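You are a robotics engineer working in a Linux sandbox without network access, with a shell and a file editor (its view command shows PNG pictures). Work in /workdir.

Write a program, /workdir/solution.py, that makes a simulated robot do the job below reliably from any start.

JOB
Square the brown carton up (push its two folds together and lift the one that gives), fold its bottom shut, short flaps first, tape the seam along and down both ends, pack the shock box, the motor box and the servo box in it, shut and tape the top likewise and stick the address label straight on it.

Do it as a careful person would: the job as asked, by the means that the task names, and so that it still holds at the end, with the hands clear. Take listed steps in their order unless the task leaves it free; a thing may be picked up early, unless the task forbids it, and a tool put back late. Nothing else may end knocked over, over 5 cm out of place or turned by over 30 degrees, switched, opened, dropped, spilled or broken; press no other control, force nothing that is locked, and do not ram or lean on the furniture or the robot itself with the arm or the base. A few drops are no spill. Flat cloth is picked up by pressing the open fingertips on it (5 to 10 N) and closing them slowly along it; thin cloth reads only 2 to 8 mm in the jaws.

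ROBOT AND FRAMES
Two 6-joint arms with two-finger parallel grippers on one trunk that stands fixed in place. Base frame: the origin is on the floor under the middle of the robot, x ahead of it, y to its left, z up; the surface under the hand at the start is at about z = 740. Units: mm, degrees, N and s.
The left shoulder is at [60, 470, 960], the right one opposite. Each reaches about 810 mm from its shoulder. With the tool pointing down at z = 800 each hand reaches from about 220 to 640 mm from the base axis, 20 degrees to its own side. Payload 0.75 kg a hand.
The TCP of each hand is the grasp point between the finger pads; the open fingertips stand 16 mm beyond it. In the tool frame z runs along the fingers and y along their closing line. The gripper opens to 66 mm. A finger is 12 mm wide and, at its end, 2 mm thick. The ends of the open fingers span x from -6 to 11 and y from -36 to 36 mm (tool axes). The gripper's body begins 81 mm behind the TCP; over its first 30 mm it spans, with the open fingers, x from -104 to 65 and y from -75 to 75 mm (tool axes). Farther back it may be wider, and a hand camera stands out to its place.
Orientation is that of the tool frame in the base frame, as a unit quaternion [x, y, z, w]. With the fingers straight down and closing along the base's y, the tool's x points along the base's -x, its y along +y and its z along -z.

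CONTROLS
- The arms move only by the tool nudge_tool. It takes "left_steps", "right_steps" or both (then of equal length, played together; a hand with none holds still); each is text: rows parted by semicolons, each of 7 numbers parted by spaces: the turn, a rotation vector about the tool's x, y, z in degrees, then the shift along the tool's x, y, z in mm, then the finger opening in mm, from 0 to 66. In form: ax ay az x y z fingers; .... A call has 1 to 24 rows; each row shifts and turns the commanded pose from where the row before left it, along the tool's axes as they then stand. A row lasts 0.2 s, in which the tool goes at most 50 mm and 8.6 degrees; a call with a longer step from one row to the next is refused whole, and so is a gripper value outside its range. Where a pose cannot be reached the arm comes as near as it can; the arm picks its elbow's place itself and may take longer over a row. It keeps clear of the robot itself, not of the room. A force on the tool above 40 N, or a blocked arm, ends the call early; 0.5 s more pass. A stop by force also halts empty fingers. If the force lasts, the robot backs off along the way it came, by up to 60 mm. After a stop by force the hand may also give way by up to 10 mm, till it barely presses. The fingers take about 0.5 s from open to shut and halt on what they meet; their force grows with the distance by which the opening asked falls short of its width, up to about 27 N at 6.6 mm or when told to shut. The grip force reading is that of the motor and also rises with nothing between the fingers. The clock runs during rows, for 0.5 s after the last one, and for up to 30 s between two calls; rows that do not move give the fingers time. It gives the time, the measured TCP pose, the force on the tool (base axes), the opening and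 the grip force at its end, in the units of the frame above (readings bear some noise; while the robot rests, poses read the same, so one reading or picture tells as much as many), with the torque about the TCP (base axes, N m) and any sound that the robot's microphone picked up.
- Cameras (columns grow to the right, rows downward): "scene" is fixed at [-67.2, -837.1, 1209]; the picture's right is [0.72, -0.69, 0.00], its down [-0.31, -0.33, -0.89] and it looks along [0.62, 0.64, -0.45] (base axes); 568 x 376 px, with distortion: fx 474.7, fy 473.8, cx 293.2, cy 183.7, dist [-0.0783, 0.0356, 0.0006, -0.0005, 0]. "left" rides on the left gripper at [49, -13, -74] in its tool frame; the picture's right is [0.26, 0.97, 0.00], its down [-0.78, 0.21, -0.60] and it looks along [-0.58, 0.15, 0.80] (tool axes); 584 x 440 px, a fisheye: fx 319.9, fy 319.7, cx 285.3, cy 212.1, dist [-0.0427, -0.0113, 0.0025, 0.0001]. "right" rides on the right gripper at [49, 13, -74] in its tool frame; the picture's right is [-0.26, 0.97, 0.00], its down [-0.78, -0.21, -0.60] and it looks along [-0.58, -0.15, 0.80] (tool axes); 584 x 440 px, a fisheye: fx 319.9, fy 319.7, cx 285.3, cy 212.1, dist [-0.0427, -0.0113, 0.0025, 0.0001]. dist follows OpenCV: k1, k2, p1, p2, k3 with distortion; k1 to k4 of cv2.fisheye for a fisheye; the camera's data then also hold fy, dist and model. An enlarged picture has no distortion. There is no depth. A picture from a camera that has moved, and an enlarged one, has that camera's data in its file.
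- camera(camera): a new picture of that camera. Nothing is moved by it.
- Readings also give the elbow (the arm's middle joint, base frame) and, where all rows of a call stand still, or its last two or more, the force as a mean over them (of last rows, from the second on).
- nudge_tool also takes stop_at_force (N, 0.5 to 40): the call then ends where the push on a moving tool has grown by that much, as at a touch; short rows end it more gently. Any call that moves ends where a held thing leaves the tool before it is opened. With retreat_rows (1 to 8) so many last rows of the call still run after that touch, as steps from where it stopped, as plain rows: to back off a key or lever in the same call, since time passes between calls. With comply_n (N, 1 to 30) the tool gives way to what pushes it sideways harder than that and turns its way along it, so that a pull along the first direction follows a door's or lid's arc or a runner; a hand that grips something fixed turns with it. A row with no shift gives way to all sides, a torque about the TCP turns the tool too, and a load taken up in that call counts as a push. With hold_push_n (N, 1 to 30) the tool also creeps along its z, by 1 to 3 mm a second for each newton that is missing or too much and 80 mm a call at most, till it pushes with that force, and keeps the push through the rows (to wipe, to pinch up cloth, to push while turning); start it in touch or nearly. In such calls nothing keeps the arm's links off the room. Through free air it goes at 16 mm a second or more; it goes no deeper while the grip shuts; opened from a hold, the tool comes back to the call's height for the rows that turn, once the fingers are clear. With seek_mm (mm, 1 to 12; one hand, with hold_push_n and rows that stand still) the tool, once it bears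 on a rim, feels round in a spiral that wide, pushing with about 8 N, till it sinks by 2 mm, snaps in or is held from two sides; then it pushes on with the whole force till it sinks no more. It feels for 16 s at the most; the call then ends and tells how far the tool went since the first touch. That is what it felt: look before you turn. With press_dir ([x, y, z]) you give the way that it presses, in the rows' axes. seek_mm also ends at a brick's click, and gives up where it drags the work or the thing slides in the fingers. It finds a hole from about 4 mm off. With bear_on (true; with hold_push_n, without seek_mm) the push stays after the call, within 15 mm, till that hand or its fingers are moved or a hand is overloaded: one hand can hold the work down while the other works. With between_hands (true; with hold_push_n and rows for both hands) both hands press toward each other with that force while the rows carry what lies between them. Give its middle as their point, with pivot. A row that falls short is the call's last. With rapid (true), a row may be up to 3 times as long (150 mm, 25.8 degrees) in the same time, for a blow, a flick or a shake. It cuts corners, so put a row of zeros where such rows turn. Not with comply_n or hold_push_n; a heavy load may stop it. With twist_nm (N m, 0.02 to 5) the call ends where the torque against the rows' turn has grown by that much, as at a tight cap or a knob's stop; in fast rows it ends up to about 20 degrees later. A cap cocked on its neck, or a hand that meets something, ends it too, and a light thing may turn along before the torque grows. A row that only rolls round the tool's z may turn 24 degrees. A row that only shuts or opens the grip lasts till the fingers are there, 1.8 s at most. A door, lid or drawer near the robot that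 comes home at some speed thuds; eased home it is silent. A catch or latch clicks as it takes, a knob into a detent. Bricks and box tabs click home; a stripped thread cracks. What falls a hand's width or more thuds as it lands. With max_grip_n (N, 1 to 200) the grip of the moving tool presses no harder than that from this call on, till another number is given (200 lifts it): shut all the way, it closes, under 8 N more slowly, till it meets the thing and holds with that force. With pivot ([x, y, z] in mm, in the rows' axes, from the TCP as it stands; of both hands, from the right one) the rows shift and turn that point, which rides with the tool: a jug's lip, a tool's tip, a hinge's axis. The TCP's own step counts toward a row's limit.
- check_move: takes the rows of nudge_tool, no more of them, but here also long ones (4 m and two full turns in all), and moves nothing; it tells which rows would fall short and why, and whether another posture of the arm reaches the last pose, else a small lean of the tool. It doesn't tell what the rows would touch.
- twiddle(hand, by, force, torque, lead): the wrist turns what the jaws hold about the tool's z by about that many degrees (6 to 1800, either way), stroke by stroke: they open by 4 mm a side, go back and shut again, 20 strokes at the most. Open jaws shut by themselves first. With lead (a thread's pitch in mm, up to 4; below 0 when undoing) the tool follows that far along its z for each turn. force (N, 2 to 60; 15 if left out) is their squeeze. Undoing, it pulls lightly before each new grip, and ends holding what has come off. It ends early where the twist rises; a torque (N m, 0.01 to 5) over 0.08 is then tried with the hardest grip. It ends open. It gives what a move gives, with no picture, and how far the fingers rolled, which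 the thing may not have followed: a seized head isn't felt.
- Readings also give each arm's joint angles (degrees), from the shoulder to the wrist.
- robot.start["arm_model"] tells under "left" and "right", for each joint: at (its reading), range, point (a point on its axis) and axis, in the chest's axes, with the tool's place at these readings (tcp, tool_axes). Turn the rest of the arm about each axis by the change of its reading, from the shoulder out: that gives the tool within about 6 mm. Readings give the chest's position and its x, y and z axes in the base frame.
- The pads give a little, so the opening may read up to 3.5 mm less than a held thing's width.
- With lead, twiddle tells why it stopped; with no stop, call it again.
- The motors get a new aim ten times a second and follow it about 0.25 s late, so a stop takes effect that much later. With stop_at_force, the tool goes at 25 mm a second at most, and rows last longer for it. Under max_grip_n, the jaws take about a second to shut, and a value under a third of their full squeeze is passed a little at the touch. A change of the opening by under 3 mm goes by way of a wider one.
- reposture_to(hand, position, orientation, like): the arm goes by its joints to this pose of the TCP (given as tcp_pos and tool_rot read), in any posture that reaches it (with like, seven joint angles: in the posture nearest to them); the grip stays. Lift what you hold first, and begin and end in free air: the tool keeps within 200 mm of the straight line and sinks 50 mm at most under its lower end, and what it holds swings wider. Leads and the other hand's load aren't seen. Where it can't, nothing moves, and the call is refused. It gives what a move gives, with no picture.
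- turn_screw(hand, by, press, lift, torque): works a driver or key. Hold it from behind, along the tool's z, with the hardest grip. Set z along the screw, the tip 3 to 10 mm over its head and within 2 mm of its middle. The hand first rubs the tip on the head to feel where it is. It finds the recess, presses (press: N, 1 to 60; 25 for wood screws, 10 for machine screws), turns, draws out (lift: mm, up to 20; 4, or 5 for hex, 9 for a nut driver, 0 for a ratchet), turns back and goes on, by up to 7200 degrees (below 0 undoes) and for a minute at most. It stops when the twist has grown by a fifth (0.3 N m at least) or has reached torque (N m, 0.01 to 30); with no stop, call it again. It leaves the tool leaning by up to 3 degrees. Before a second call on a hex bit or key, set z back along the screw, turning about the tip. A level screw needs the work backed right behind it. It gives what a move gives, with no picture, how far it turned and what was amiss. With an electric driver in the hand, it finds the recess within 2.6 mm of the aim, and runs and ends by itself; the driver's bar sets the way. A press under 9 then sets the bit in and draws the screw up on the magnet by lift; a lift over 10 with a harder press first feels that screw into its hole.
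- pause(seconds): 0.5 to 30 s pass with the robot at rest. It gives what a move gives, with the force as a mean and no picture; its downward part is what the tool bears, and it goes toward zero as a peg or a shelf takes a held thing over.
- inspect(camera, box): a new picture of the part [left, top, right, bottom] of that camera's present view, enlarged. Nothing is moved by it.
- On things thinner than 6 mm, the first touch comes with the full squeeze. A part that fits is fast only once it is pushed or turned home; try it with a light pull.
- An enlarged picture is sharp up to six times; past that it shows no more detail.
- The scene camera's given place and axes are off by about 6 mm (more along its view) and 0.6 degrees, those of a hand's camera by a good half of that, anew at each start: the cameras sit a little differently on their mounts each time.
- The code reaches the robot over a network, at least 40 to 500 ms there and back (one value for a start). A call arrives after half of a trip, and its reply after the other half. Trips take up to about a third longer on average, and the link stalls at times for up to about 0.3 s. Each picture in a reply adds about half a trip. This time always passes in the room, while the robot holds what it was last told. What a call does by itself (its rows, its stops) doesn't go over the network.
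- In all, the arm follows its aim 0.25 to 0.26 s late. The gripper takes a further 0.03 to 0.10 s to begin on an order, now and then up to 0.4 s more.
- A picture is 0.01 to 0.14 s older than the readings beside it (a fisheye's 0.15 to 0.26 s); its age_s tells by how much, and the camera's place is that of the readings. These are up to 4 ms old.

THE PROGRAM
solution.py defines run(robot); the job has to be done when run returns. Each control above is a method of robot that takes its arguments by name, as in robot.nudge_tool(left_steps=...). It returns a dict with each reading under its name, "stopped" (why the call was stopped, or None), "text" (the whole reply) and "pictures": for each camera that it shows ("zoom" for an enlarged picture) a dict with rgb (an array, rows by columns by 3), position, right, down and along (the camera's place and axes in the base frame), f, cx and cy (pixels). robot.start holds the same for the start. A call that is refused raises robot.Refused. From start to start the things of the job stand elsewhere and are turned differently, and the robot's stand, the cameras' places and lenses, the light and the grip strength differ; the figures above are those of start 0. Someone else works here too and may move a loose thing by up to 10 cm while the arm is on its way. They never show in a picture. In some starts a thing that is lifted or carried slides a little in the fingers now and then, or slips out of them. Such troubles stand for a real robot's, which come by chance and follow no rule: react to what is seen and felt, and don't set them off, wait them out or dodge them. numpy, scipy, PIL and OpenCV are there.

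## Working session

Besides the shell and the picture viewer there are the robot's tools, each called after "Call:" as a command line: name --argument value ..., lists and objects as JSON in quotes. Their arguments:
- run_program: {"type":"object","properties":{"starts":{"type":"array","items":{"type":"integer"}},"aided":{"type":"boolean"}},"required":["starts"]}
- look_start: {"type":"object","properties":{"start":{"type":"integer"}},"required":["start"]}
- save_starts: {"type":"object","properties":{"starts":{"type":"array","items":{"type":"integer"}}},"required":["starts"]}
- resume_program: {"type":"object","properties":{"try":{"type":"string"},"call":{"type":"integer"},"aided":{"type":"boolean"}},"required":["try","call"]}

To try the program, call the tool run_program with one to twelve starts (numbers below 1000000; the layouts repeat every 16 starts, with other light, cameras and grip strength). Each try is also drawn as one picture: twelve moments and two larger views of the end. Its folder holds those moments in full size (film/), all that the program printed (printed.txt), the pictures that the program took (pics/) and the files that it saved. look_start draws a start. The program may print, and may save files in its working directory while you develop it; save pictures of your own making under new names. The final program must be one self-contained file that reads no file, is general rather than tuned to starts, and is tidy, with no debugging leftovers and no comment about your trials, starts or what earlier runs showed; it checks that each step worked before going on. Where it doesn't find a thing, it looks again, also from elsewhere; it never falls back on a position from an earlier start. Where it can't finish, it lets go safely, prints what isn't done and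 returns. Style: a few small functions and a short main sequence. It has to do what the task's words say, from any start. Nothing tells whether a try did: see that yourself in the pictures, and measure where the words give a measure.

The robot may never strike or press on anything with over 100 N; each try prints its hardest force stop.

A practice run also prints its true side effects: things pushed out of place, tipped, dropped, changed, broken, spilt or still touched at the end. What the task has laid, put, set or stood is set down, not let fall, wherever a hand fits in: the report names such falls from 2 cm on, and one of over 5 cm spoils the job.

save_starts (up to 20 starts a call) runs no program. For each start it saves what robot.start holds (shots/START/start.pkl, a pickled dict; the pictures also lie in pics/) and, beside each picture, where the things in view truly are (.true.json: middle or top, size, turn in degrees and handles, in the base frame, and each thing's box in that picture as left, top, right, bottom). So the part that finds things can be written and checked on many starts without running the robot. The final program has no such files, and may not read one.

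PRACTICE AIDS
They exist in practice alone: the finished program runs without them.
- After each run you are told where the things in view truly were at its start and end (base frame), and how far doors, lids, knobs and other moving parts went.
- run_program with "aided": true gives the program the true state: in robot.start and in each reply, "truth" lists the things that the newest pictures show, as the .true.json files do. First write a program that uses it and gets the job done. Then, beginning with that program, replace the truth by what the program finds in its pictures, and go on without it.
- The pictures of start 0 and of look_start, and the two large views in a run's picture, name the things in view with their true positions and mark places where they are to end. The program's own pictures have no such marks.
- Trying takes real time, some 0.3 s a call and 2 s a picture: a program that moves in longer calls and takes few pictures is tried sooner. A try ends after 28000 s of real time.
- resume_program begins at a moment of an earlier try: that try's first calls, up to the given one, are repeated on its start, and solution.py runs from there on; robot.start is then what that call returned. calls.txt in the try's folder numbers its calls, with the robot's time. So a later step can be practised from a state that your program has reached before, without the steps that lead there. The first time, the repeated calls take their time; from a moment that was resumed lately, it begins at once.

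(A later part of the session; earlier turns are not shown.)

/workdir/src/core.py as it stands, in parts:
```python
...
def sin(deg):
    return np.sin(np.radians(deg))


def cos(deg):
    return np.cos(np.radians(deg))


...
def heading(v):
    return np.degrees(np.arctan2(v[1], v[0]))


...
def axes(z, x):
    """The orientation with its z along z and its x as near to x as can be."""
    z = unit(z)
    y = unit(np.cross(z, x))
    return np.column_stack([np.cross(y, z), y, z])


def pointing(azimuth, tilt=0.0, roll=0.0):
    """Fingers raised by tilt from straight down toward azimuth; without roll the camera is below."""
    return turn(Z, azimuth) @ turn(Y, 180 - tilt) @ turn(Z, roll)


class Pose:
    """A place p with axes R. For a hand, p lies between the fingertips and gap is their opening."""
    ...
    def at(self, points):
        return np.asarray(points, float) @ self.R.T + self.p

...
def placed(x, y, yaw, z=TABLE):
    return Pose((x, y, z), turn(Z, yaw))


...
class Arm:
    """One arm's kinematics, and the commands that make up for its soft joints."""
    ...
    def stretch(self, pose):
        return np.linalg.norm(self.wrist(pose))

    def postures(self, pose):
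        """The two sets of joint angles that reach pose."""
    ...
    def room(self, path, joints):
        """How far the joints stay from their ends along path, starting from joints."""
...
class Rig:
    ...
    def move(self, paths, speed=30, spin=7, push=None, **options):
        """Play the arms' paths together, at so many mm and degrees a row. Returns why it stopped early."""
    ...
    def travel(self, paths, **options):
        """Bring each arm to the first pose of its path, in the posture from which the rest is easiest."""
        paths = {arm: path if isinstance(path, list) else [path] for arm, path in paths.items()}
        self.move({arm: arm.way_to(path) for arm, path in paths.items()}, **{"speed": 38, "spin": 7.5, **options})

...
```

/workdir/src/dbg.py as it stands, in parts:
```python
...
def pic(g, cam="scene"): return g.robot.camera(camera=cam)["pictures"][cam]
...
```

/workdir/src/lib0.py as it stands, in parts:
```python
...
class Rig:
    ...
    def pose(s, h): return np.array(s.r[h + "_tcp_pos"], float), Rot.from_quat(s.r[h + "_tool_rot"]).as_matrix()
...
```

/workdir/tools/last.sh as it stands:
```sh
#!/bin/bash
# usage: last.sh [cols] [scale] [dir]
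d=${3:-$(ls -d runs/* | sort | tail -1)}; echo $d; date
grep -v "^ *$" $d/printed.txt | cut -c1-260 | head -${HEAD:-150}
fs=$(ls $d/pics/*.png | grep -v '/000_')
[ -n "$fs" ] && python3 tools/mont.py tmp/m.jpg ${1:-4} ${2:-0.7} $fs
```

```bash
cd /workdir && cat src/lib0.py && cat tools/ortho.py tools/top2.py tools/mont.py && cat shots/6/pics/000_scene.true.json | python3 -m json.tool --compact | head -c 6000; echo; tools/last.sh 4 0.7 runs/025_start6
```

```text
import json, time, pickle
import cv2
import numpy as np
from scipy.spatial.transform import Rotation as Rot
np.set_printoptions(precision=1, suppress=True, linewidth=200)
X, Y, Z = np.eye(3)
L, R_ = "left", "right"
def unit(v): return np.asarray(v, float) / np.linalg.norm(v)
def turn(axis, deg): return Rot.from_rotvec(unit(axis) * deg, degrees=True).as_matrix()
def rotvec(R): return Rot.from_matrix(R).as_rotvec(degrees=True)
def aim(z, x=None, y=None):
    z = unit(z)
    if y is None: y = unit(np.cross(z, x))
    else: y = unit(y - z * (y @ z))
    return np.column_stack([np.cross(y, z), y, z])
DOWN = aim(-Z, x=-X)

SH = {L: np.array([60., 470, 960]), R_: np.array([60., -470, 960])}
SG = {L: -1, R_: 1}
R0 = np.column_stack([-Z, Y, X])
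def fk(h, q):
    s = SG[h]; A = turn(Z, s * q[0]); B = A @ turn(Y, q[1]); C = B @ turn(Y, q[2] - 90)
    R = C @ turn(X, s * q[3]) @ turn(Y, q[4]) @ turn(X, s * q[5]) @ R0
    e = SH[h] + B @ [59.55, 0, 300]; w = e + C @ [300, 0, 0]
    return w + 200 * R[:, 2], R, e, w
def ik(h, p, R, flip=1):
    s = SG[h]; w = p - 200 * R[:, 2] - SH[h]; d = np.linalg.norm(w)
    if d > 605: return None
    q1 = np.degrees(np.arctan2(w[1], w[0]))
    el = np.degrees(np.arccos((d * d - 305.85 ** 2 - 300 ** 2) / (2 * 305.85 * 300)))
    q2 = 90 - np.degrees(np.arcsin(w[2] / d) + np.arccos((d * d + 305.85 ** 2 - 300 ** 2) / (2 * d * 305.85))) - 11.23
    q3 = el + 11.23
    a, b, c = Rot.from_matrix((turn(Z, q1) @ turn(Y, q2 + q3 - 90)).T @ R @ R0.T).as_euler("XYX", degrees=True)
    if flip < 0: a, b, c = (a + 360) % 360 - 180, -b, (c + 360) % 360 - 180
    return np.array([s * q1, q2, q3, s * a, b, s * c])
def reach(h, p, R): return np.linalg.norm(p - 200 * R[:, 2] - SH[h])
def lean(h, p, R, most=580):
    ax = np.cross(R[:, 2], p - SH[h])
    for d in range(0, 90):
        if reach(h, p, turn(ax, d) @ R) < most: break
    return turn(ax, d) @ R

def grid(lo, hi, step=14):
    ax = [np.linspace(a, b, max(2, int(np.ceil((b - a) / step)) + 1)) for a, b in zip(lo, hi)]
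    return np.stack(np.meshgrid(*ax), -1).reshape(-1, 3)
BODY = {"rail": grid([-32, -75, -96], [20, 75, -72]), "cam": grid([20, -24, -90], [65, 24, -66]),
        "housing": grid([-104, -22, -132], [-62, 22, -92]), "neck": grid([-62, -15, -130], [-30, 15, -110]),
        "motor": grid([-32, -24, -150], [20, 24, -96]), "wrist": grid([-28, -28, -225], [28, 28, -150])}
def hand_points(h, p, R, g):
    parts = dict(BODY)
    f = []
    for d in np.linspace(0, 88, 10):
        k = min(d, 65) / 65
        for x in (-3 - 27 * k, 3, 9 + 23 * k):
            for y in (g / 2 + 5 * k, g / 2 + 2 + 24 * k): f += [[x, y, 16 - d], [x, -y, 16 - d]]
    parts["finger"] = np.array(f)
    parts = {k: v @ R.T + p for k, v in parts.items()}
    q = ik(h, p, R)
    if q is not None:
        _, _, e, w = fk(h, q)
        parts["forearm"] = grid([-25, -25, 0], [25, 25, 300], 25) @ aim(w - e, x=-Z + 1e-3 * X).T + e
    return parts
def box_dist(P, c, R, size):
    d = abs((P - c) @ R) - np.array(size) / 2
    return (np.linalg.norm(np.maximum(d, 0), axis=1) + np.minimum(d.max(1), 0)).min()

class Rig:
    def __init__(s, robot):
        s.robot = robot; s.r = robot.start; s.log = []; s.truth = {}
        if "left_tcp_pos" not in s.r: s.r = robot.pause(seconds=0.5)
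        s.cmd = {h: s.pose(h) for h in (L, R_)}
        s.grip = {h: (0 if s.r[h + "_grasp_force"] > 8 else min(66, max(0, s.r[h + "_grip_width"]))) for h in (L, R_)}
        s.note(robot.start)
    def note(s, r):
        if r.get("pictures"):
            for t in r.get("truth", []): s.truth[t["name"].replace("brown carton ", "")] = t
    def pose(s, h): return np.array(s.r[h + "_tcp_pos"], float), Rot.from_quat(s.r[h + "_tool_rot"]).as_matrix()
    def force(s, h): return np.array(s.r[h + "_force"])
    def move(s, left=None, right=None, v=40, w=8, quiet=False, **opts):
        paths = {h: (p if isinstance(p, list) else [p]) for h, p in ((L, left), (R_, right)) if p is not None}
        n = max(len(p) for p in paths.values())
        cur = {h: (*s.cmd[h], s.grip[h]) for h in paths}
        seq = []
        for k in range(n):
            tgt = {}
            for h, p in paths.items():
                q = tuple(p[min(k, len(p) - 1)]) + (None, None)
                tgt[h] = tuple(cur[h][i] if q[i] is None else q[i] for i in range(3))
            m = max(1, *[int(np.ceil(max(np.linalg.norm(tgt[h][0] - cur[h][0]) / v, np.linalg.norm(rotvec(cur[h][1].T @ tgt[h][1])) / w) - 1e-6)) for h in paths])
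            for i in range(1, m + 1):
                seq.append({h: (cur[h][0] + (tgt[h][0] - cur[h][0]) * i / m, cur[h][1] @ Rot.from_rotvec(rotvec(cur[h][1].T @ tgt[h][1]) * i / m, degrees=True).as_matrix(), tgt[h][2]) for h in paths})
            cur = tgt
        for k in range(0, len(seq), 24):
            args = {}
            for h in paths:
                p, R = s.cmd[h]; rows = []
                for st in seq[k:k + 24]:
                    p2, R2, g = st[h]
                    rows.append(" ".join(f"{x:.3f}" for x in [*rotvec(R.T @ R2), *(R.T @ (p2 - p)), g])); p, R = p2, R2
                args[h + "_steps"] = ";".join(rows); s.cmd[h] = (p, R); s.grip[h] = g
            s.r = s.robot.nudge_tool(**args, **opts)
            s.log.append((dict(s.cmd), {k: v for k, v in s.r.items() if k not in ("pictures", "truth")}, opts, list(paths)))
            if not quiet or s.r["stopped"] or "out of reach" in s.r["text"]: s.show(paths)
            if "out of reach" in s.r["text"]: raise RuntimeError("reach")
            if s.r["stopped"] or "hold_push_n" in opts:
                for h in paths: s.cmd[h] = s.pose(h)
                break
        return s.r["stopped"]
    def go(s, h, p, R, flip=1):
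        q = ik(h, p, R, flip)
        s.r = s.robot.reposture_to(hand=h, position=[float(v) for v in p], orientation=[float(v) for v in Rot.from_matrix(R).as_quat()], like=[float(v) for v in np.insert(q, 2, 0)])
        s.cmd[h] = (p, R); s.show([h])
    def show(s, hs=(L, R_)):
        extra = [l for l in s.r["text"].split("\n") if not l.startswith(("left_", "right_", "chest", "clock", "left joints", "right joints", "stops so"))]
        for h in hs:
            p, R = s.pose(h)
            print(f"{s.r['clock']:.0f}s {h[0]} p{p} e{p - s.cmd[h][0]} r{rotvec(R @ s.cmd[h][1].T)} F{s.force(h)} g{s.r[h + '_grip_width']}/{s.r[h + '_grasp_force']} q{np.round(np.delete(s.r[h + '_joint angles'], 2)).astype(int)}", *extra); extra = []
    def pic(s, cam="scene", tell=True):
        r = s.robot.camera(camera=cam); s.note(r)
        s.log.append(("pic", cam, r.get("truth"), {k: v for k, v in s.r.items() if k not in ("pictures", "truth")}))
        if tell: s.tell(r)
        return r["pictures"][cam]
    def zoom(s, P, half=200, cam="scene"):
        c = s.scene = getattr(s, "scene", None) or s.robot.start.get("pictures", {}).get("scene") or s.robot.camera(camera="scene")["pictures"]["scene"]
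        q = np.array([c["right"], c["down"], c["along"]]) @ (P - np.array(c["position"]))
        u, v, k = c["cx"] + c["f"] * q[0] / q[2], c["cy"] + c["f"] * q[1] / q[2], c["f"] * half / q[2]
        box = [max(0, u - 1.5 * k), max(0, v - k), min(568, u + 1.5 * k), min(376, v + k)]
        r = s.robot.inspect(camera=cam, box=[int(b) for b in box]); s.note(r); s.tell(r)
    def tell(s, r):
        out = []
        for t in sorted(r.get("truth", []), key=lambda t: t["name"]):
            n = t["name"].replace("brown carton ", "")
            if "now" in t: out.append("".join(w[0] for w in n.split()) + f"={round(t['now'])}")
            elif n in ("brown carton", "red tape gun") or "tape" in n: out.append(f"{n.split()[-1]}{np.array(t.get('centre'), int)} y{t.get('yaw')} t{t.get('tilt')}")
            elif n == "inside": out.append(f"in{np.array(t.get('top'), int)}")
        print("   T:", *[o for o in out if o not in getattr(s, "told", {}).values()])
        s.told = {**getattr(s, "told", {}), **{o[:3]: o for o in out}}
    def save(s): pickle.dump(s.log, open("log.pkl", "wb"))

def run(robot):
    g = Rig(robot)
    try: main(g)
    except RuntimeError as e: print(e)
    finally: g.save(); print(" " * 2100)

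KJ = np.array([1.1, 6.0, 4.0, 1.2, 1.1, 0.2])
def jac(h, q):
    p, R, _, _ = fk(h, q); J = []
    for d in np.eye(6) * 0.01:
        p2, R2, _, _ = fk(h, q + d); J.append(np.r_[(p2 - p) / 1000 / np.radians(.01), rotvec(R2 @ R.T) / .01])
    return np.array(J).T
def pushing(h, p, R, F):
    q = ik(h, p, R)
    return fk(h, q + jac(h, q)[:3].T @ F / KJ)[:2]
def at(R, tip, gap=0, sgn=0):
    return tip - R @ [3, sgn * (gap / 2 + 2), 16]
def carton(g):
    t = g.truth["brown carton"]; c = np.array([*t["centre"][:2], 740.]); u = -turn(Z, t["yaw"]) @ X
    return c, u, np.cross(u, Z)

def radial(h, p): return unit((p - SH[h]) * [1, 1, 0])
def tilted(d, deg): return aim(-Z * np.cos(np.radians(deg)) + unit(d) * np.sin(np.radians(deg)), y=np.cross(Z, d))
def hz(g,h,P,half):
    p,R=g.pose(h); s=1 if h==R_ else -1
    C=R@np.array([[-.26*s,.97,0],[-.78,-.21*s,-.6],[-.58,-.15*s,.8]]).T
    q=C.T@(P-p-R@[49,13*s,-74]); r=np.hypot(*q[:2]); t=np.arctan2(r,q[2]); u,v=np.array([285,212])+320*t*(1-.0427*t*t)*q[:2]/r; k=320*half/np.linalg.norm(q)
    r=g.robot.inspect(camera=h,box=[int(max(0,u-k)),int(max(0,v-k)),int(min(584,u+k)),int(min(440,v+k))]); g.note(r); return r
import sys,json,cv2,numpy as np
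sys.path.insert(0,'src')
from lib0 import *
def load(f):
    c=json.load(open(f[:-4]+'.json')); c['rgb']=cv2.imread(f); return c
def proj(c,P):
    q=(P-np.array(c['position']))@np.array([c['right'],c['down'],c['along']]).T
    d=c.get('dist')
    if c.get('model')=='fisheye' or (d is not None and len(d)==4):
        r=np.hypot(q[...,0],q[...,1]); t=np.arctan2(r,q[...,2]); k=t*(1+d[0]*t**2+d[1]*t**4+d[2]*t**6+d[3]*t**8)/np.maximum(r,1e-9); xy=q[...,:2]*k[...,None]
    else:
        xy=q[...,:2]/q[...,2:]
        if d is not None:
            r2=(xy**2).sum(-1,keepdims=True); xy=xy*(1+d[0]*r2+d[1]*r2**2)
    return xy*[c['f'],c.get('fy',c['f'])]+[c['cx'],c['cy']]
def ortho(c,O,ex,ey,xs,ys,k):
    gx,gy=np.meshgrid(np.arange(xs[0],xs[1],1/k),np.arange(ys[1],ys[0],-1/k))
    uv=proj(c,O+gx[...,None]*ex+gy[...,None]*ey).astype(np.float32)
    im=cv2.remap(c['rgb'],uv,None,cv2.INTER_CUBIC); im=(255*(im/255.)**.6).astype(np.uint8); ov=im.copy()
    for x in range(xs[0],xs[1],20): cv2.line(ov,(int((x-xs[0])*k),0),(int((x-xs[0])*k),9999),(255,255,0),1); cv2.putText(im,str(x),(int((x-xs[0])*k)+2,12),0,.4,(0,255,255))
    for y in range(ys[0],ys[1],20): cv2.line(ov,(0,int((ys[1]-y)*k)),(9999,int((ys[1]-y)*k)),(255,255,0),1); cv2.putText(im,str(y),(2,int((ys[1]-y)*k)-2),0,.4,(0,255,255))
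    return cv2.addWeighted(im,.75,ov,.25,0)
import sys; sys.path.insert(0,'tools')
from ortho import *
ims=[]
for n in range(16):
    c=load(f'shots/{n}/pics/000_scene.png'); k=0.33
    gy,gx=np.meshgrid(np.arange(400,-800,-1/k),np.arange(900,100,-1/k))
    P=np.dstack([gx,gy,gx*0+742]); uv=proj(c,P).astype(np.float32); uv[((P-c['position'])@c['along'])<50]=-9
    im=cv2.remap(c['rgb'],uv,None,cv2.INTER_LINEAR); im=(255*(im/255.)**.7).astype(np.uint8)
    px=lambda p:(int((400-p[1])*k),int((900-p[0])*k))
    T={}
    for cam in['scene','left','right']:
        for t in json.load(open(f'shots/{n}/pics/000_{cam}.true.json'))['things']: T[t['name']]=t
    for nm in('label feeder','spares board','red tape gun','shock box','motor box','servo box'):
        if nm in T:
            t=T[nm]; R=turn(Z,t['yaw']); cv2.polylines(im,[np.array([px(t['centre']+R@(np.array(t['size'])*[a,b,0]/2)) for a,b in((1,1),(1,-1),(-1,-1),(-1,1))])],True,(255,0,255),1)
    for h in SH: cv2.circle(im,px(SH[h]),int(595*k),(0,200,0),1)
    for x in range(200,900,100):
        for y in range(-700,400,100): cv2.circle(im,px((x,y)),2 if (x,y)==(400,-200) else 1,(0,0,255) if (x,y)==(400,-200) else (255,255,0),-1)
    cv2.putText(im,str(n),(3,16),0,.6,(0,255,255),2); ims.append(im)
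    print(n,*[f"{nm.split()[-1] if 'box' not in nm else nm[:5]}({T[nm]['centre'][0]:.0f},{T[nm]['centre'][1]:.0f},{T[nm]['yaw']:.0f})" for nm in('brown carton','label feeder','spares board','red tape gun') if nm in T])
cv2.imwrite('tmp/m.jpg',np.vstack([np.hstack(ims[i:i+4]) for i in range(0,16,4)]))
import sys,cv2,numpy as np
out=sys.argv[1]; cols=int(sys.argv[2]); sc=float(sys.argv[3]); fs=sys.argv[4:]
ims=[cv2.imread(f) for f in fs]
h=int(max(i.shape[0] for i in ims)*sc); w=int(max(i.shape[1] for i in ims)*sc)
rows=(len(ims)+cols-1)//cols
M=np.zeros((rows*h,cols*w,3),np.uint8)
for k,(i,f) in enumerate(zip(ims,fs)):
    s=min(h/i.shape[0],w/i.shape[1])
    i=cv2.resize(i,(int(i.shape[1]*s),int(i.shape[0]*s)),interpolation=cv2.INTER_AREA if s<1 else cv2.INTER_CUBIC)
    cv2.putText(i,f[-34:],(3,12),0,0.4,(0,255,255),1)
    r,c=divmod(k,cols); M[r*h:r*h+i.shape[0],c*w:c*w+i.shape[1]]=i
cv2.imwrite(out,M)
{"time_s":0.0,"things":[{"name":"brown carton","centre":[503.0,-113.0,742.0],"size":[210.0,101.0,4.0],"yaw":-97.0,"tilt":0,"foot_top_z":[740.0,743.0],"box":[241,214,332,237]},{"name":"shock box","centre":[409.0,196.0,758.0],"size":[120.0,42.0,24.0],"yaw":-77.0,"tilt":0,"foot_top_z":[746.0,770.0],"box":[153,252,229,308]},{"name":"brown carton inside","top":[459.0,-108.0,818.0],"size":[198.0,138.0],"yaw":-97.0},{"name":"motor box","centre":[344.0,120.0,767.0],"size":[76.0,42.0,42.0],"yaw":-77.0,"tilt":0,"foot_top_z":[746.0,788.0],"box":[231,246,283,298]},{"name":"servo box","centre":[319.0,233.0,762.0],"size":[62.0,46.0,32.0],"yaw":-77.0,"tilt":0,"foot_top_z":[746.0,778.0],"box":[175,285,234,339]},{"name":"address label","centre":[585.0,154.0,815.0],"size":[76.0,114.0,0.0],"yaw":-96.0,"tilt":0,"foot_top_z":[814.0,816.0],"box":[129,193,193,221]},{"name":"spares board","centre":[370.0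,177.0,743.0],"size":[220.0,150.0,6.0],"yaw":-77.0,"tilt":0,"foot_top_z":[740.0,746.0],"box":[137,249,298,350]},{"name":"brown carton left bottom flap","centre":[423.0,-73.0,748.0],"handles":[[390.0,-94.0,749.0]],"moves":"turns","axis":[-0.12,-0.99,0.03],"pivot":[461.0,-78.0,748.0],"now":0.0,"shut_open":[90.0,0.0],"box":[268,213,350,249]},{"name":"brown carton front bottom flap","centre":[415.0,-103.0,742.0],"handles":[[390.0,-66.0,742.0]],"moves":"turns","axis":[0.12,0.99,0.0],"pivot":[453.0,-107.0,742.0],"now":0.0,"shut_open":[90.0,0.0],"box":[269,215,373,251]},{"name":"brown carton back bottom flap","centre":[398.0,-252.0,751.0],"handles":[[364.0,-282.0,751.0]],"moves":"turns","axis":[-0.12,-0.99,0.0],"pivot":[436.0,-256.0,751.0],"now":0.0,"shut_open":[90.0,0.0],"box":[328,191,419,226]},{"name":"brown carton left wall","centre":[507.0,-83.0,748.0],"moves":"turns","axis":[-0.99,0.12,0.0],"pivot":[498.0,-158.0,749.0],"now":2.0,"shut_open":[90.0,0.0],"box":[242,199,326,234]},{"name":"label feeder","centre":[611.0,151.0,777.0],"size":[120.0,118.0,75.0],"yaw":-96.0,"tilt":0,"foot_top_z":[740.0,815.0],"box":[114,188,198,256]},{"name":"brown carton right bottom flap","centre":[398.0,-282.0,744.0],"handles":[[371.0,-255.0,744.0]],"moves":"turns","axis":[0.12,0.99,-0.03],"pivot":[436.0,-287.0,744.0],"now":-0.0,"shut_open":[90.0,0.0],"box":[370,202,417,221]},{"name":"brown carton back wall","centre":[486.0,-262.0,751.0],"moves":"turns","axis":[-0.99,0.12,0.0],"pivot":[474.0,-366.0,749.0],"now":178.0,"shut_open":[90.0,0.0],"box":[297,180,395,214]},{"name":"brown carton left top flap","centre":[591.0,-93.0,748.0],"handles":[[621.0,-97.0,748.0]],"moves":"turns","axis":[0.12,0.99,-0.03],"pivot":[553.0,-89.0,748.0],"now":0.0,"shut_open":[90.0,0.0],"box":[226,191,297,218]},{"name":"brown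 carton front top flap","centre":[592.0,-124.0,742.0],"handles":[[621.0,-127.0,742.0]],"moves":"turns","axis":[-0.12,-0.99,0.0],"pivot":[554.0,-119.0,742.0],"now":0.0,"shut_open":[90.0,0.0],"box":[225,192,297,219]}]}

runs/025_start6
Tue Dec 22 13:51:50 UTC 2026
4   T: label[585 154 815]y-96.0t0 carton[ 503 -113  742]y-97.0t0 bbf=0 bw=178 fbf=0 ftf=0 in[ 459 -108  818] lbf=0 ltf=0 lw=2 rbf=0 feeder[611 151 777]y-96.0t0 motor[344 120 767]y-77.0t0 servo[319 233 762]y-77.0t0 shock[409 196 758]y-77.0t0 board[370 177 743]y
5 main r [374 -215 874] e[0.4 0.3 -0.2] r[0 0 0] F[2 4 -4] g66.1
6 main r [366 -259 867] e[-0.  0.9 -0.8] r[0 0 0] F[3 4 -4] g66.1
7 main l [485 -65 846] e[-3.2 1.1 -2.7] r[0 0 0] F[-6 7 0] g0.0
8 main l [487 -66 767] e[-1.7 0. -2.2] r[0 0 0] F[1 0 2] g0.0
8 main r [365 -260 789] e[-0.4 0.4 1.1] r[0 0 0] F[-1 -2 3] g66.1
9 main l [488 -67 753] e[-1. -1.4 3.6] r[0 0 0] F[-5 7 6] g0.0
9 main r [365 -259 776] e[-0.2 1.1 0.3] r[0 0 0] F[-2 -2 3] g66.1
10 main l [488 -68 752] e[-0.7 -2.  3.2] r[0 0 0] F[0 -1 14] g0.0
11 main r [365 -259 771] e[-0.6 1.3 2. ] r[0 0 0] F[-7 -4 12] g65.5
12   T: carton[ 505 -116  742]y-97.0t0 btf=0 in[ 461 -111  818] gun[ 435 -467  769]y-4.0t0
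13 main r [386 -265 773] e[-2.9 1. -1. ] r[0 0 0] F[-6 -3 4] g66.1
15 main r [386 -266 771] e[-2.3 0.1 -2.8] r[-1 1 1] F[-4 -3 1] g4.9
16   T: carton[ 512 -112  742]y-93.0t0 bbf=-15 in[ 468 -110  818] rbf=1
17 main r [411 -268 805] e[-5.  1.7 -4.9] r[0 0 1] F[-2 1 -7] g2.4
18 main r [412 -269 806] e[-4.  1.2 -4.2] r[0 0 0] F[-1 1 -6] g23.8
19   T: carton[ 514 -111  742]y-92.0t0 bbf=-43 in[ 469 -110  818]
20 main r [446 -271 761] e[-0.8 1.  0.3] r[0 0 0] F[-2 -2 3] g19.8
21   T: carton[ 520 -108  742]y-88.0t0 bbf=-22 in[ 475 -109  818]
22 main r [452 -271 768] e[5.4 0.8 7.1] r[0 -1 1] F[-5 -4 11] g3.2
23   T: carton[ 519 -108  742]y-88.0t0 bbf=-35
24 main l [409 135 949] e[0.7 0.6 -0.5] r[0 0 0] F[4 -4 -1] g0.0
25 main r [451 -110 1016] e[-2.  2.4 -1.1] r[0 0 0] F[-3 -4 2] g2.3
26   T: carton[ 516 -151  858]y69.0t104 bbf=-19 bw=177 ftf=1 in[457 -86 847] lw=3
27 main r [451 -117 998] e[-2.1 1.6 2.7] r[-1 0 0] F[1 5 0] g2.4
28   T: carton[ 529 -160  847]y79.0t98 bbf=-8 bw=169 ftf=0 in[478 -88 838] ltf=1 lw=11
29 main r [453 -139 974] e[-1.1 2.2 4.7] r[-1 0 0] F[0 2 4] g2.4
30   T: carton[ 545 -209  840]y-81.0t71 bbf=-11 bw=126 in[ 489 -144  865] lw=54
31 main r [452 -151 934] e[-2.7 5.6 3. ] r[1 0 1] F[0 3 5] g2.4
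32   T: carton[ 547 -245  821]y-84.0t49 bbf=-10 bw=92 lw=88
33 main r [454 -164 881] e[-1.6 4.4 2.7] r[1 0 0] F[0 2 3] g2.4
34   T: carton[ 548 -276  794]y-85.0t29 bbf=-9 bw=59 fbf=1 in[ 497 -244  860] lbf=1 lw=121
35 main r [453 -160 920] e[-1.3 -0.6 -2.9] r[0 1 0] F[-1 0 -4] g2.4
36   T: carton[ 548 -264  818]y-84.0t46 bbf=-10 bw=84 lw=96
37 main r [453 -156 966] e[-1.2 -1.2 -4.8] r[0 0 0] F[0 0 -4] g2.4
38   T: carton[ 549 -209  824]y-84.0t50 bbf=-12 bw=112 in[ 493 -158  871] lw=68 rw=68
```

View /workdir/start0/pics/000_scene.png

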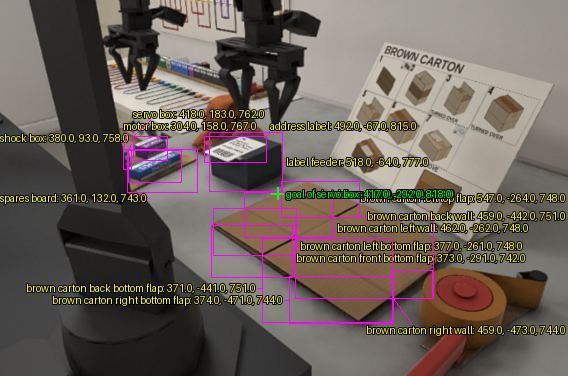

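View /workdir/tmp/m.jpg

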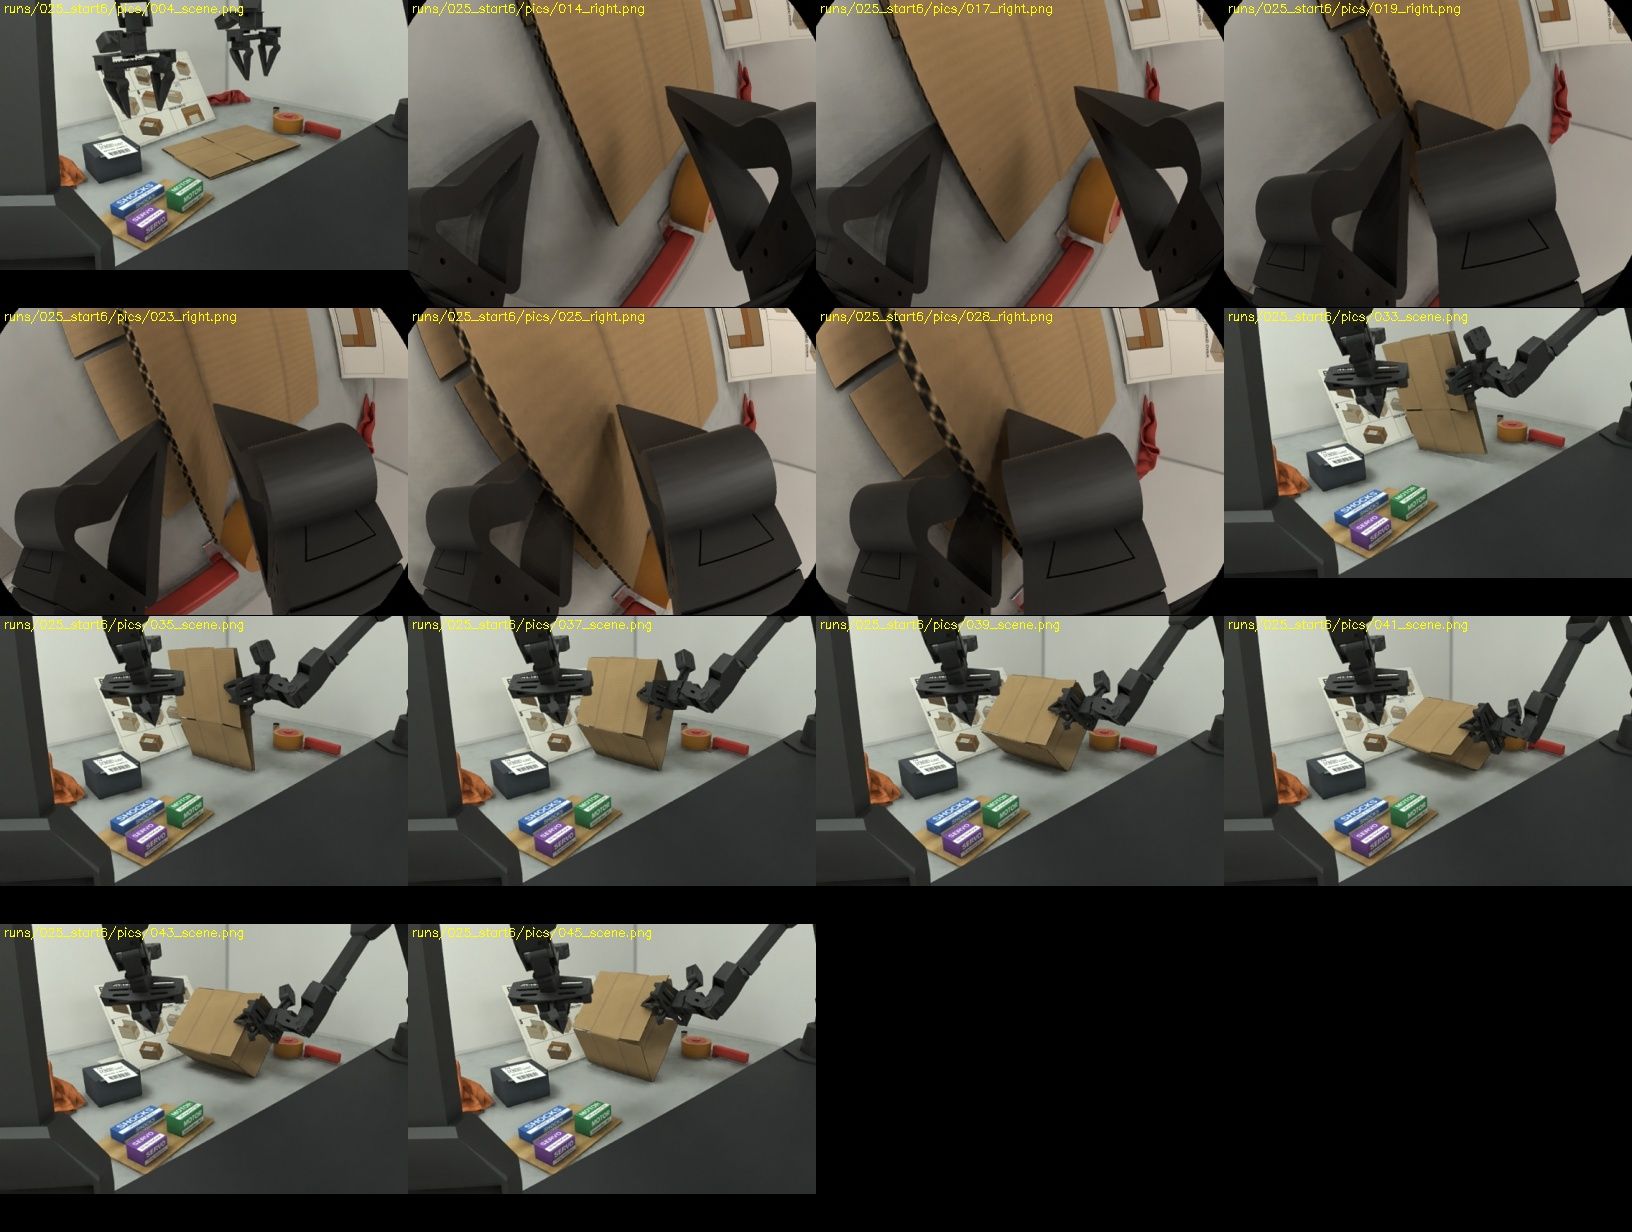

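```bash
cd /workdir && ls runs/025_start6 runs/025_start6/film && cp tmp/m.jpg tmp/m025.jpg && python3 tools/top2.py && cp tmp/m.jpg tmp/top.jpg; nproc; free -g
```

```text
runs/025_start6:
calls.txt
film
film.png
log.pkl
pics
printed.txt
solution.py

runs/025_start6/film:
00_0s.png
01_4s.png
02_15s.png
03_20s.png
04_33s.png
05_39s.png
06_45s.png
07_48s.png
08_53s.png
09_56s.png
10_60s.png
11_60s.png
0 carton(462,-292,-91) feeder(518,-64,-84) board(361,132,-168)
1 carton(375,-240,-90) feeder(520,-15,-90) board(341,143,-76)
2 carton(383,-174,-86) feeder(600,1,-103) board(381,175,76)
3 carton(430,-216,-72) feeder(631,-49,-120) board(436,55,92)
4 carton(354,-149,-85) feeder(544,15,-84) board(337,181,70)
5 carton(436,-188,-95) feeder(595,6,-101) board(418,67,-92)
6 carton(503,-113,-97) feeder(611,151,-96) board(370,177,-77)
7 carton(464,-270,-45) feeder(618,-29,-87) board(374,170,78)
8 feeder(595,74,-99) board(386,190,66)
9 carton(398,-119,-89) feeder(607,98,-93) board(386,226,100)
10 carton(432,-230,-99) feeder(562,28,-87) board(370,199,-92)
11 carton(486,-229,-102) board(362,49,-104)
12 carton(410,-236,-73) feeder(585,-11,-75) board(378,57,-105)
13 carton(462,-220,-103) feeder(570,35,-90) board(355,85,-76)
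14 feeder(577,-13,-93) board(401,167,93)
15 board(424,-24,-81) gun(503,-643,1)
2
               total        used        free      shared  buff/cache   available
Mem:               3           0           3           0           0           3
Swap:              0           0           0
```

View /workdir/tmp/top.jpg

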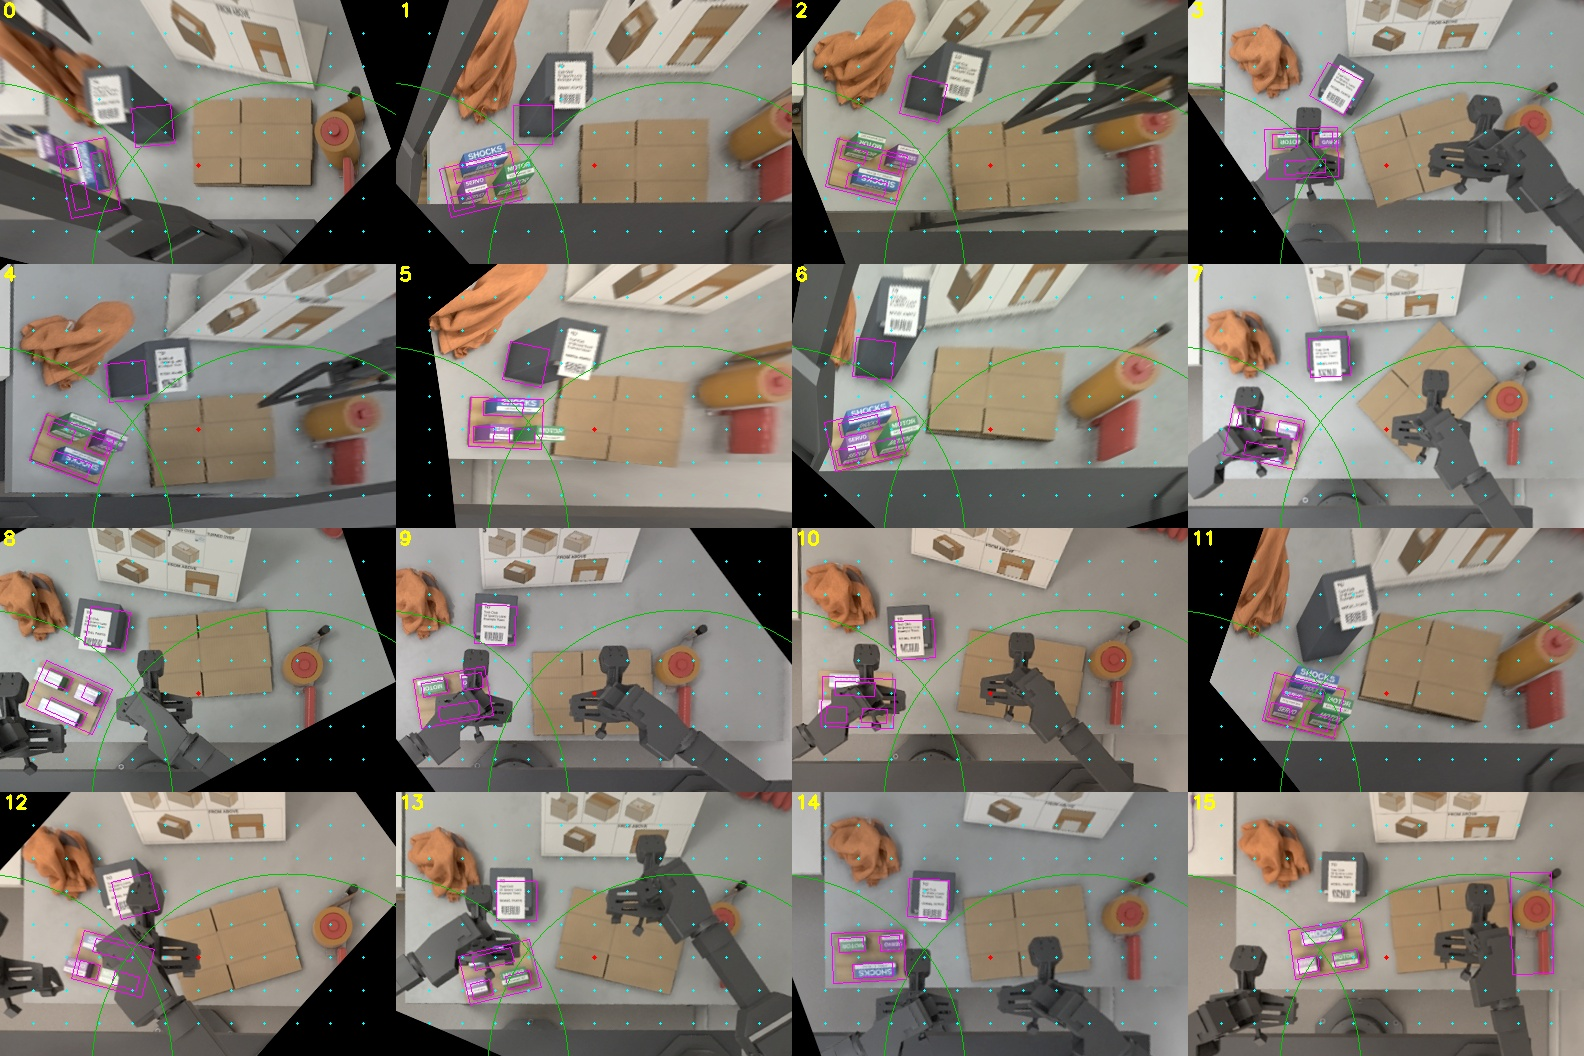

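```bash
cd /workdir && cat > tools/seam.py <<'E'
import sys; sys.path.insert(0,'src')
from core import *
np.set_printoptions(precision=0,suppress=True,linewidth=200)
R=Arm("right",1)
def gun(W,u,z,lam):
    # W: x along travel. gun x points down leaning; gun y toward trailing side
    gx=-Z*cos(lam)-X*sin(lam); gy=-X*cos(lam)+Z*sin(lam)
    return W@Pose((u,0,z),np.column_stack([gx,gy,np.cross(gx,gy)]))@Pose((-234.5,32.5,0))
path=[(-130,-35,-25),(-105,12,-10),(0,12,0),(105,12,20),(117,0,45),(117,-55,45),(125,-55,15)]
for flip in (0,180):
  for gam in (-20,0,20,35):
    grip=Pose((40,0,-15),pointing(0,gam,flip))
    for Wp in ((400,-200),(420,-260)):
        out=[]
        for sig in range(0,360,15):
            ms=[]
            for top in (843,916):
                P=[gun(placed(*Wp,sig,top),*p)@grip for p in path]
                m=max(R.room(P,q) for q in R.postures(P[0]))
                if max(R.stretch(p) for p in P)>590: m=-99
                ms.append(m)
            if min(ms)>0: out.append(f"{sig}:{min(ms):.0f}")
        print(flip,gam,Wp,*out)
E
python3 tools/seam.py
```

```text
0 -20 (400, -200) 75:12 90:14 165:19 180:8
0 -20 (420, -260) 60:10 75:11 150:8 165:16 180:4
0 0 (400, -200)
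0 0 (420, -260) 75:7 165:9
0 20 (400, -200)
0 20 (420, -260)
0 35 (400, -200)
0 35 (420, -260)
180 -20 (400, -200) 105:3 120:12 135:10 150:3
180 -20 (420, -260) 105:6 120:10 135:4
180 0 (400, -200) 90:14 105:27 120:35 135:35 150:26 165:15
180 0 (420, -260) 75:7 90:18 105:29 120:32 135:27 150:18 165:8
180 20 (400, -200) 105:29 120:39 135:43 150:30 165:19
180 20 (420, -260) 90:24 105:34 120:42 135:34 150:12
180 35 (400, -200) 105:23 120:38 135:48 150:33
180 35 (420, -260) 105:34 120:48 135:43 150:28
```

```bash
cd /workdir && cat > src/e1.py <<'E'
def main(g):
    L,R=g.arms; C=placed(519,-108,2)@Pose((0,107,0)); S=270
    def held(F,al,th,phi):
        d1=-Y*cos(al)+Z*sin(al); d2=-Y*cos(al-th)+Z*sin(al-th); n=Y*sin(al-th)+Z*cos(al-th)
        z=X*cos(phi)-n*sin(phi)
        return C@Pose(F+d1*152+d2*(S-152)-X*51-z*15,axes(z,-d2))
    F1=-Y*200+Z*3
    g.move({R:[held(F1,110+.35*t,t,p) for t,p in ((130,12),(142,18))]},speed=10,spin=4); pic(g)
    g.move({R:[held(F1,110+.35*t,t,15) for t in (120,90)]},speed=10,spin=4); pic(g)
    g.move({R:held(F1+Z*60,130,90,15)},speed=20); pic(g)
    B=placed(410,-230,105)
    st=B@Pose((-13,-76,190),axes(-Z*cos(10)+Y*sin(10),X))
    g.move({R:st+Z*70},speed=20); pic(g)
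    g.move({R:st+Z*10},speed=10); pic(g)
    g.move({R:st+Z*-3},speed=5); pic(g)
    g.grip(R,30); pic(g)
    g.move({R:st+Z*120}); pic(g); pic(g,"right")
    for t in g.robot.truth.values():
        if "carton" in t["name"]: print(t)
E
python3 tools/mk.py e1.py runs/025_start6:34 v
```

```text
call 36  r[ 58  36 116  73 -62  44]
call 38  r[ 62  27 109  83 -71  -4]
call 40  r[ 58  12 117  83 -64  -1]
call 42 right/LIMIT=[  31.   32.   50.  178. -102.  -76.] right/JUMP=[ 29.  38.  40.   3. 111. 104.] r[ 29  38  40   3 111 104]
call 44  r[ 29  36  55   2  98 104]
call 46  r[ 29  36  57   2  95 104]
call 48  r[ 29  36  57   2  95 104]
call 50 right/STRETCH=606 r[ 29  41  30   3 118 105]
```

```bash
cd /workdir && cat > src/e1.py <<'E'
def flat(g):
    t=g.robot.truth["brown carton"]; C=placed(*t["centre"][:2],t["yaw"]+90)
    return C@Pose((0,107,0))      # origin: middle of the left fold; x along the tube, -y across to the right fold
def main(g):
    L,R=g.arms; pic(g); C=flat(g); S=270; RO=-90
    P=C.at((-20,-62,9)); hold=Pose(P,pointing(heading(P-L.shoulder),33),60)
    sg=np.sign(pointing(0,52,RO)[2,1])
    low=lambda d,z,w=66: C@Pose((d,-S,z),pointing(0,52,RO))@Pose((0,(w/2+2)*sg,0),gap=w)
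    g.travel({R:low(-140,100)}); g.travel({L:hold+Z*100})
    g.move({L:hold+Z*20,R:low(-140,20)})
    g.move({L:hold,R:low(-140,8)},speed=8)
    g.move({L:[hold]*5},push={L:-Z*12})
    g.move({R:low(-140,1)},speed=3)
    z0=1+(R.pose.p-R.goal.p)[2]; pic(g,"right"); C=flat(g)
    g.move({R:[low(-140,z0+3),low(-119,z0+3)]},speed=4); pic(g,"right")
    g.grip(R,0); pic(g,"right"); C=flat(g)
    along=lambda r,phi,tilt,gap: C@Pose((-51-r*cos(phi),-S,10.5+r*sin(phi)),pointing(0,tilt,RO),gap)
    g.move({R:[along(70,30,48,0),along(70,45,42,0),along(70,58,36,0)]},speed=6)
    g.grip(R,24); pic(g,"right"); C=flat(g)
    g.move({R:[along(55,55,40,24),along(35,42,48,24),along(15,45,50,20)]},speed=6)
    g.grip(R,0); pic(g,"right"); C=flat(g)
    g.move({L:[hold+Z*60,hold+(-80,200,200)]},speed=20)
    def held(F,al,th,phi):
        d1=-Y*cos(al)+Z*sin(al); d2=-Y*cos(al-th)+Z*sin(al-th); n=Y*sin(al-th)+Z*cos(al-th)
        z=X*cos(phi)-n*sin(phi)
        return C@Pose(F+d1*152+d2*(S-152)-X*51-z*15,axes(z,d2))
    F0=Z*5; F1=-Y*150+Z*3
    g.move({R:[held(F0+(F1-F0)*k/8+Z*min(20,10*k),2+108*k/8,2,max(10,40-6*k)) for k in range(1,9)]},speed=25,spin=6); pic(g)
    g.move({R:[held(F1,110+.35*t,t,p) for t,p in ((2,10),(20,10),(45,10),(75,10),(105,10),(130,12),(142,18))]},speed=10,spin=4); pic(g)
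    g.move({R:[held(F1,110+.35*t,t,15) for t in (120,90)]+[held(F1+Z*60,130,90,15)]},speed=20); pic(g)
    B=placed(410,-230,105)
    st=B@Pose((-13,-76,190),axes(-Z*cos(10)+Y*sin(10),-X))
    g.move({R:st+Z*50},speed=20); pic(g)
    g.move({R:st+Z*10},speed=10); pic(g)
    g.move({R:st+Z*-3},speed=5); pic(g)
    g.grip(R,30); pic(g)
    g.move({R:st+Z*85}); pic(g); pic(g,"right")
    for t in g.robot.truth.values():
        if "carton" in t["name"]: print(t)
E
python3 tools/mk.py e1.py 6 v
```

```text
call 5  r[ 60   7 137 -83  47  45]
call 6  l[51 53 47  0 46  0]
call 7  l[51 60 50  0 36  0] r[ 60  25 137 -99  47  68]
call 8  l[51 62 49  0 34  0] r[  60   27  137 -101   48   71]
call 9  l[51 63 50  0 36  0]
call 10  r[  60   29  136 -102   48   73]
call 12  r[  55   28  135 -104   46   70]
call 14  r[  55   28  135 -104   46   70]
call 16  r[ 47  14 129 -70  30  26]
call 17  r[ 47  14 129 -70  30  26]
call 19  r[  49   31  130 -109   42   67]
call 20  r[  49   31  130 -109   42   67]
call 22  l[ 41   5 106  10  35 -16]
call 23  r[ 70  41  77 -95  88 -79]
call 25  r[ 67  42  97 -91  76  16]
call 26  r[ 66  44  97 -87  70  31]
call 28  r[ 66  24  99 -84  78  -8]
call 30  r[ 29  38  45   3 106 -75]
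call 32  r[ 29  36  54   3  98 -76]
call 34  r[ 29  37  56   3  95 -76]
call 36  r[ 29  37  56   3  95 -76]
call 38  r[ 29  40  33   3 115 -75]
```

Call:
run_program --starts '[6]' --aided true

```text
start 6: the program ran to its end; ended at 68 s after 40 calls; force stops 0; side effects: none; picture: runs/026_start6/film.png
truly, at the start (base frame, mm): brown carton middle [503.0, -113.0, 742.0], turned -97.0 degrees; shock box middle [409.0, 196.0, 758.0], turned -77.0 degrees; brown carton inside top [459.0, -108.0, 818.0], turned -97.0 degrees; motor box middle [344.0, 120.0, 767.0], turned -77.0 degrees; servo box middle [319.0, 233.0, 762.0], turned -77.0 degrees; address label middle [585.0, 154.0, 815.0], turned -96.0 degrees; spares board middle [370.0, 177.0, 743.0], turned -77.0 degrees; brown carton left bottom flap middle [423.0, -73.0, 748.0], turned to 0.0 degrees (shut 90.0, open 0.0); brown carton front bottom flap middle [415.0, -103.0, 742.0], turned to 0.0 degrees (shut 90.0, open 0.0); brown carton back bottom flap middle [398.0, -252.0, 751.0], turned to 0.0 degrees (shut 90.0, open 0.0); brown carton left wall middle [507.0, -83.0, 748.0], turned to 2.0 degrees (shut 90.0, open 0.0); label feeder middle [611.0, 151.0, 777.0], turned -96.0 degrees; brown carton right bottom flap middle [398.0, -282.0, 744.0], turned to -0.0 degrees (shut 90.0, open 0.0); brown carton back wall middle [486.0, -262.0, 751.0], turned to 178.0 degrees (shut 90.0, open 0.0); brown carton left top flap middle [591.0, -93.0, 748.0], turned to 0.0 degrees (shut 90.0, open 0.0); brown carton front top flap middle [592.0, -124.0, 742.0], turned to 0.0 degrees (shut 90.0, open 0.0)
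truly, at the end (base frame, mm): brown carton middle [572.0, -200.0, 742.0], turned -84.0 degrees; shock box middle [409.0, 196.0, 758.0], turned -77.0 degrees; motor box middle [344.0, 120.0, 767.0], turned -77.0 degrees; servo box middle [319.0, 233.0, 762.0], turned -77.0 degrees; address label middle [585.0, 154.0, 815.0], turned -96.0 degrees; brown carton back bottom flap middle [498.0, -235.0, 920.0], turned to -45.6 degrees (shut 90.0, open 0.0); brown carton back wall middle [574.0, -227.0, 893.0], turned to 100.5 degrees (shut 90.0, open 0.0); brown carton back top flap middle [663.0, -218.0, 893.0], turned to -0.1 degrees (shut 90.0, open 0.0); spares board middle [370.0, 177.0, 743.0], turned -77.0 degrees; brown carton left bottom flap middle [477.0, -116.0, 818.0], turned to 0.2 degrees (shut 90.0, open 0.0); brown carton right bottom flap middle [500.0, -329.0, 817.0], turned to 0.0 degrees (shut 90.0, open 0.0); brown carton left wall middle [562.0, -107.0, 818.0], turned to 79.5 degrees (shut 90.0, open 0.0); brown carton right wall middle [584.0, -320.0, 817.0], turned to 79.5 degrees (shut 90.0, open 0.0); label feeder middle [611.0, 151.0, 777.0], turned -96.0 degrees; brown carton front bottom flap middle [483.0, -209.0, 742.0], turned to 0.7 degrees (shut 90.0, open 0.0); brown carton left top flap middle [646.0, -99.0, 818.0], turned to 1.4 degrees (shut 90.0, open 0.0)
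truly, parts that move: brown carton left bottom flap turns from 90 (shut) to 0 (open) degrees: 0 at the start, 0 to 0.2 on the way, 0.2 at the end; brown carton front bottom flap turns from 90 (shut) to 0 (open) degrees: 0 at the start, 0 to 0.7 on the way, 0.7 at the end; brown carton back bottom flap turns from 90 (shut) to 0 (open) degrees: 0 at the start, -89.6 to 0 on the way, -45.6 at the end; brown carton left wall turns from 90 (shut) to 0 (open) degrees: 2 at the start, 2 to 135 on the way, 79.5 at the end; brown carton right bottom flap turns from 90 (shut) to 0 (open) degrees: -0 at the start, -0.1 to 0.1 on the way, 0 at the end; brown carton back wall turns from 90 (shut) to 0 (open) degrees: 178 at the start, 45 to 178 on the way, 100.5 at the end; brown carton left top flap turns from 90 (shut) to 0 (open) degrees: 0 at the start, 0 to 1.7 on the way, 1.4 at the end; brown carton front top flap turns from 90 (shut) to 0 (open) degrees: 0 at the start, 0 to 5.7 on the way, 5.7 at the end
rton right wall', 'centre': [584.0, -320.0, 817.0], 'moves': 'turns', 'axis': [-0.99, -0.11, 0.0], 'pivot': [583.0, -304.0, 743.0], 'now': 79.5, 'shut_open': [90.0, 0.0]}
{'name': 'brown carton right top flap', 'centre': [669.0, -301.0, 818.0], 'handles': [[699.0, -298.0, 817.0]], 'moves': 'turns', 'axis': [0.02, -0.06, 1.0], 'pivot': [631.0, -305.0, 818.0], 'now': 0.1, 'shut_open': [90.0, 0.0]}
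```

```bash
cd /workdir && HEAD=0 tools/last.sh 4 0.7
```

```text
runs/026_start6
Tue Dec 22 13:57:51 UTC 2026
```

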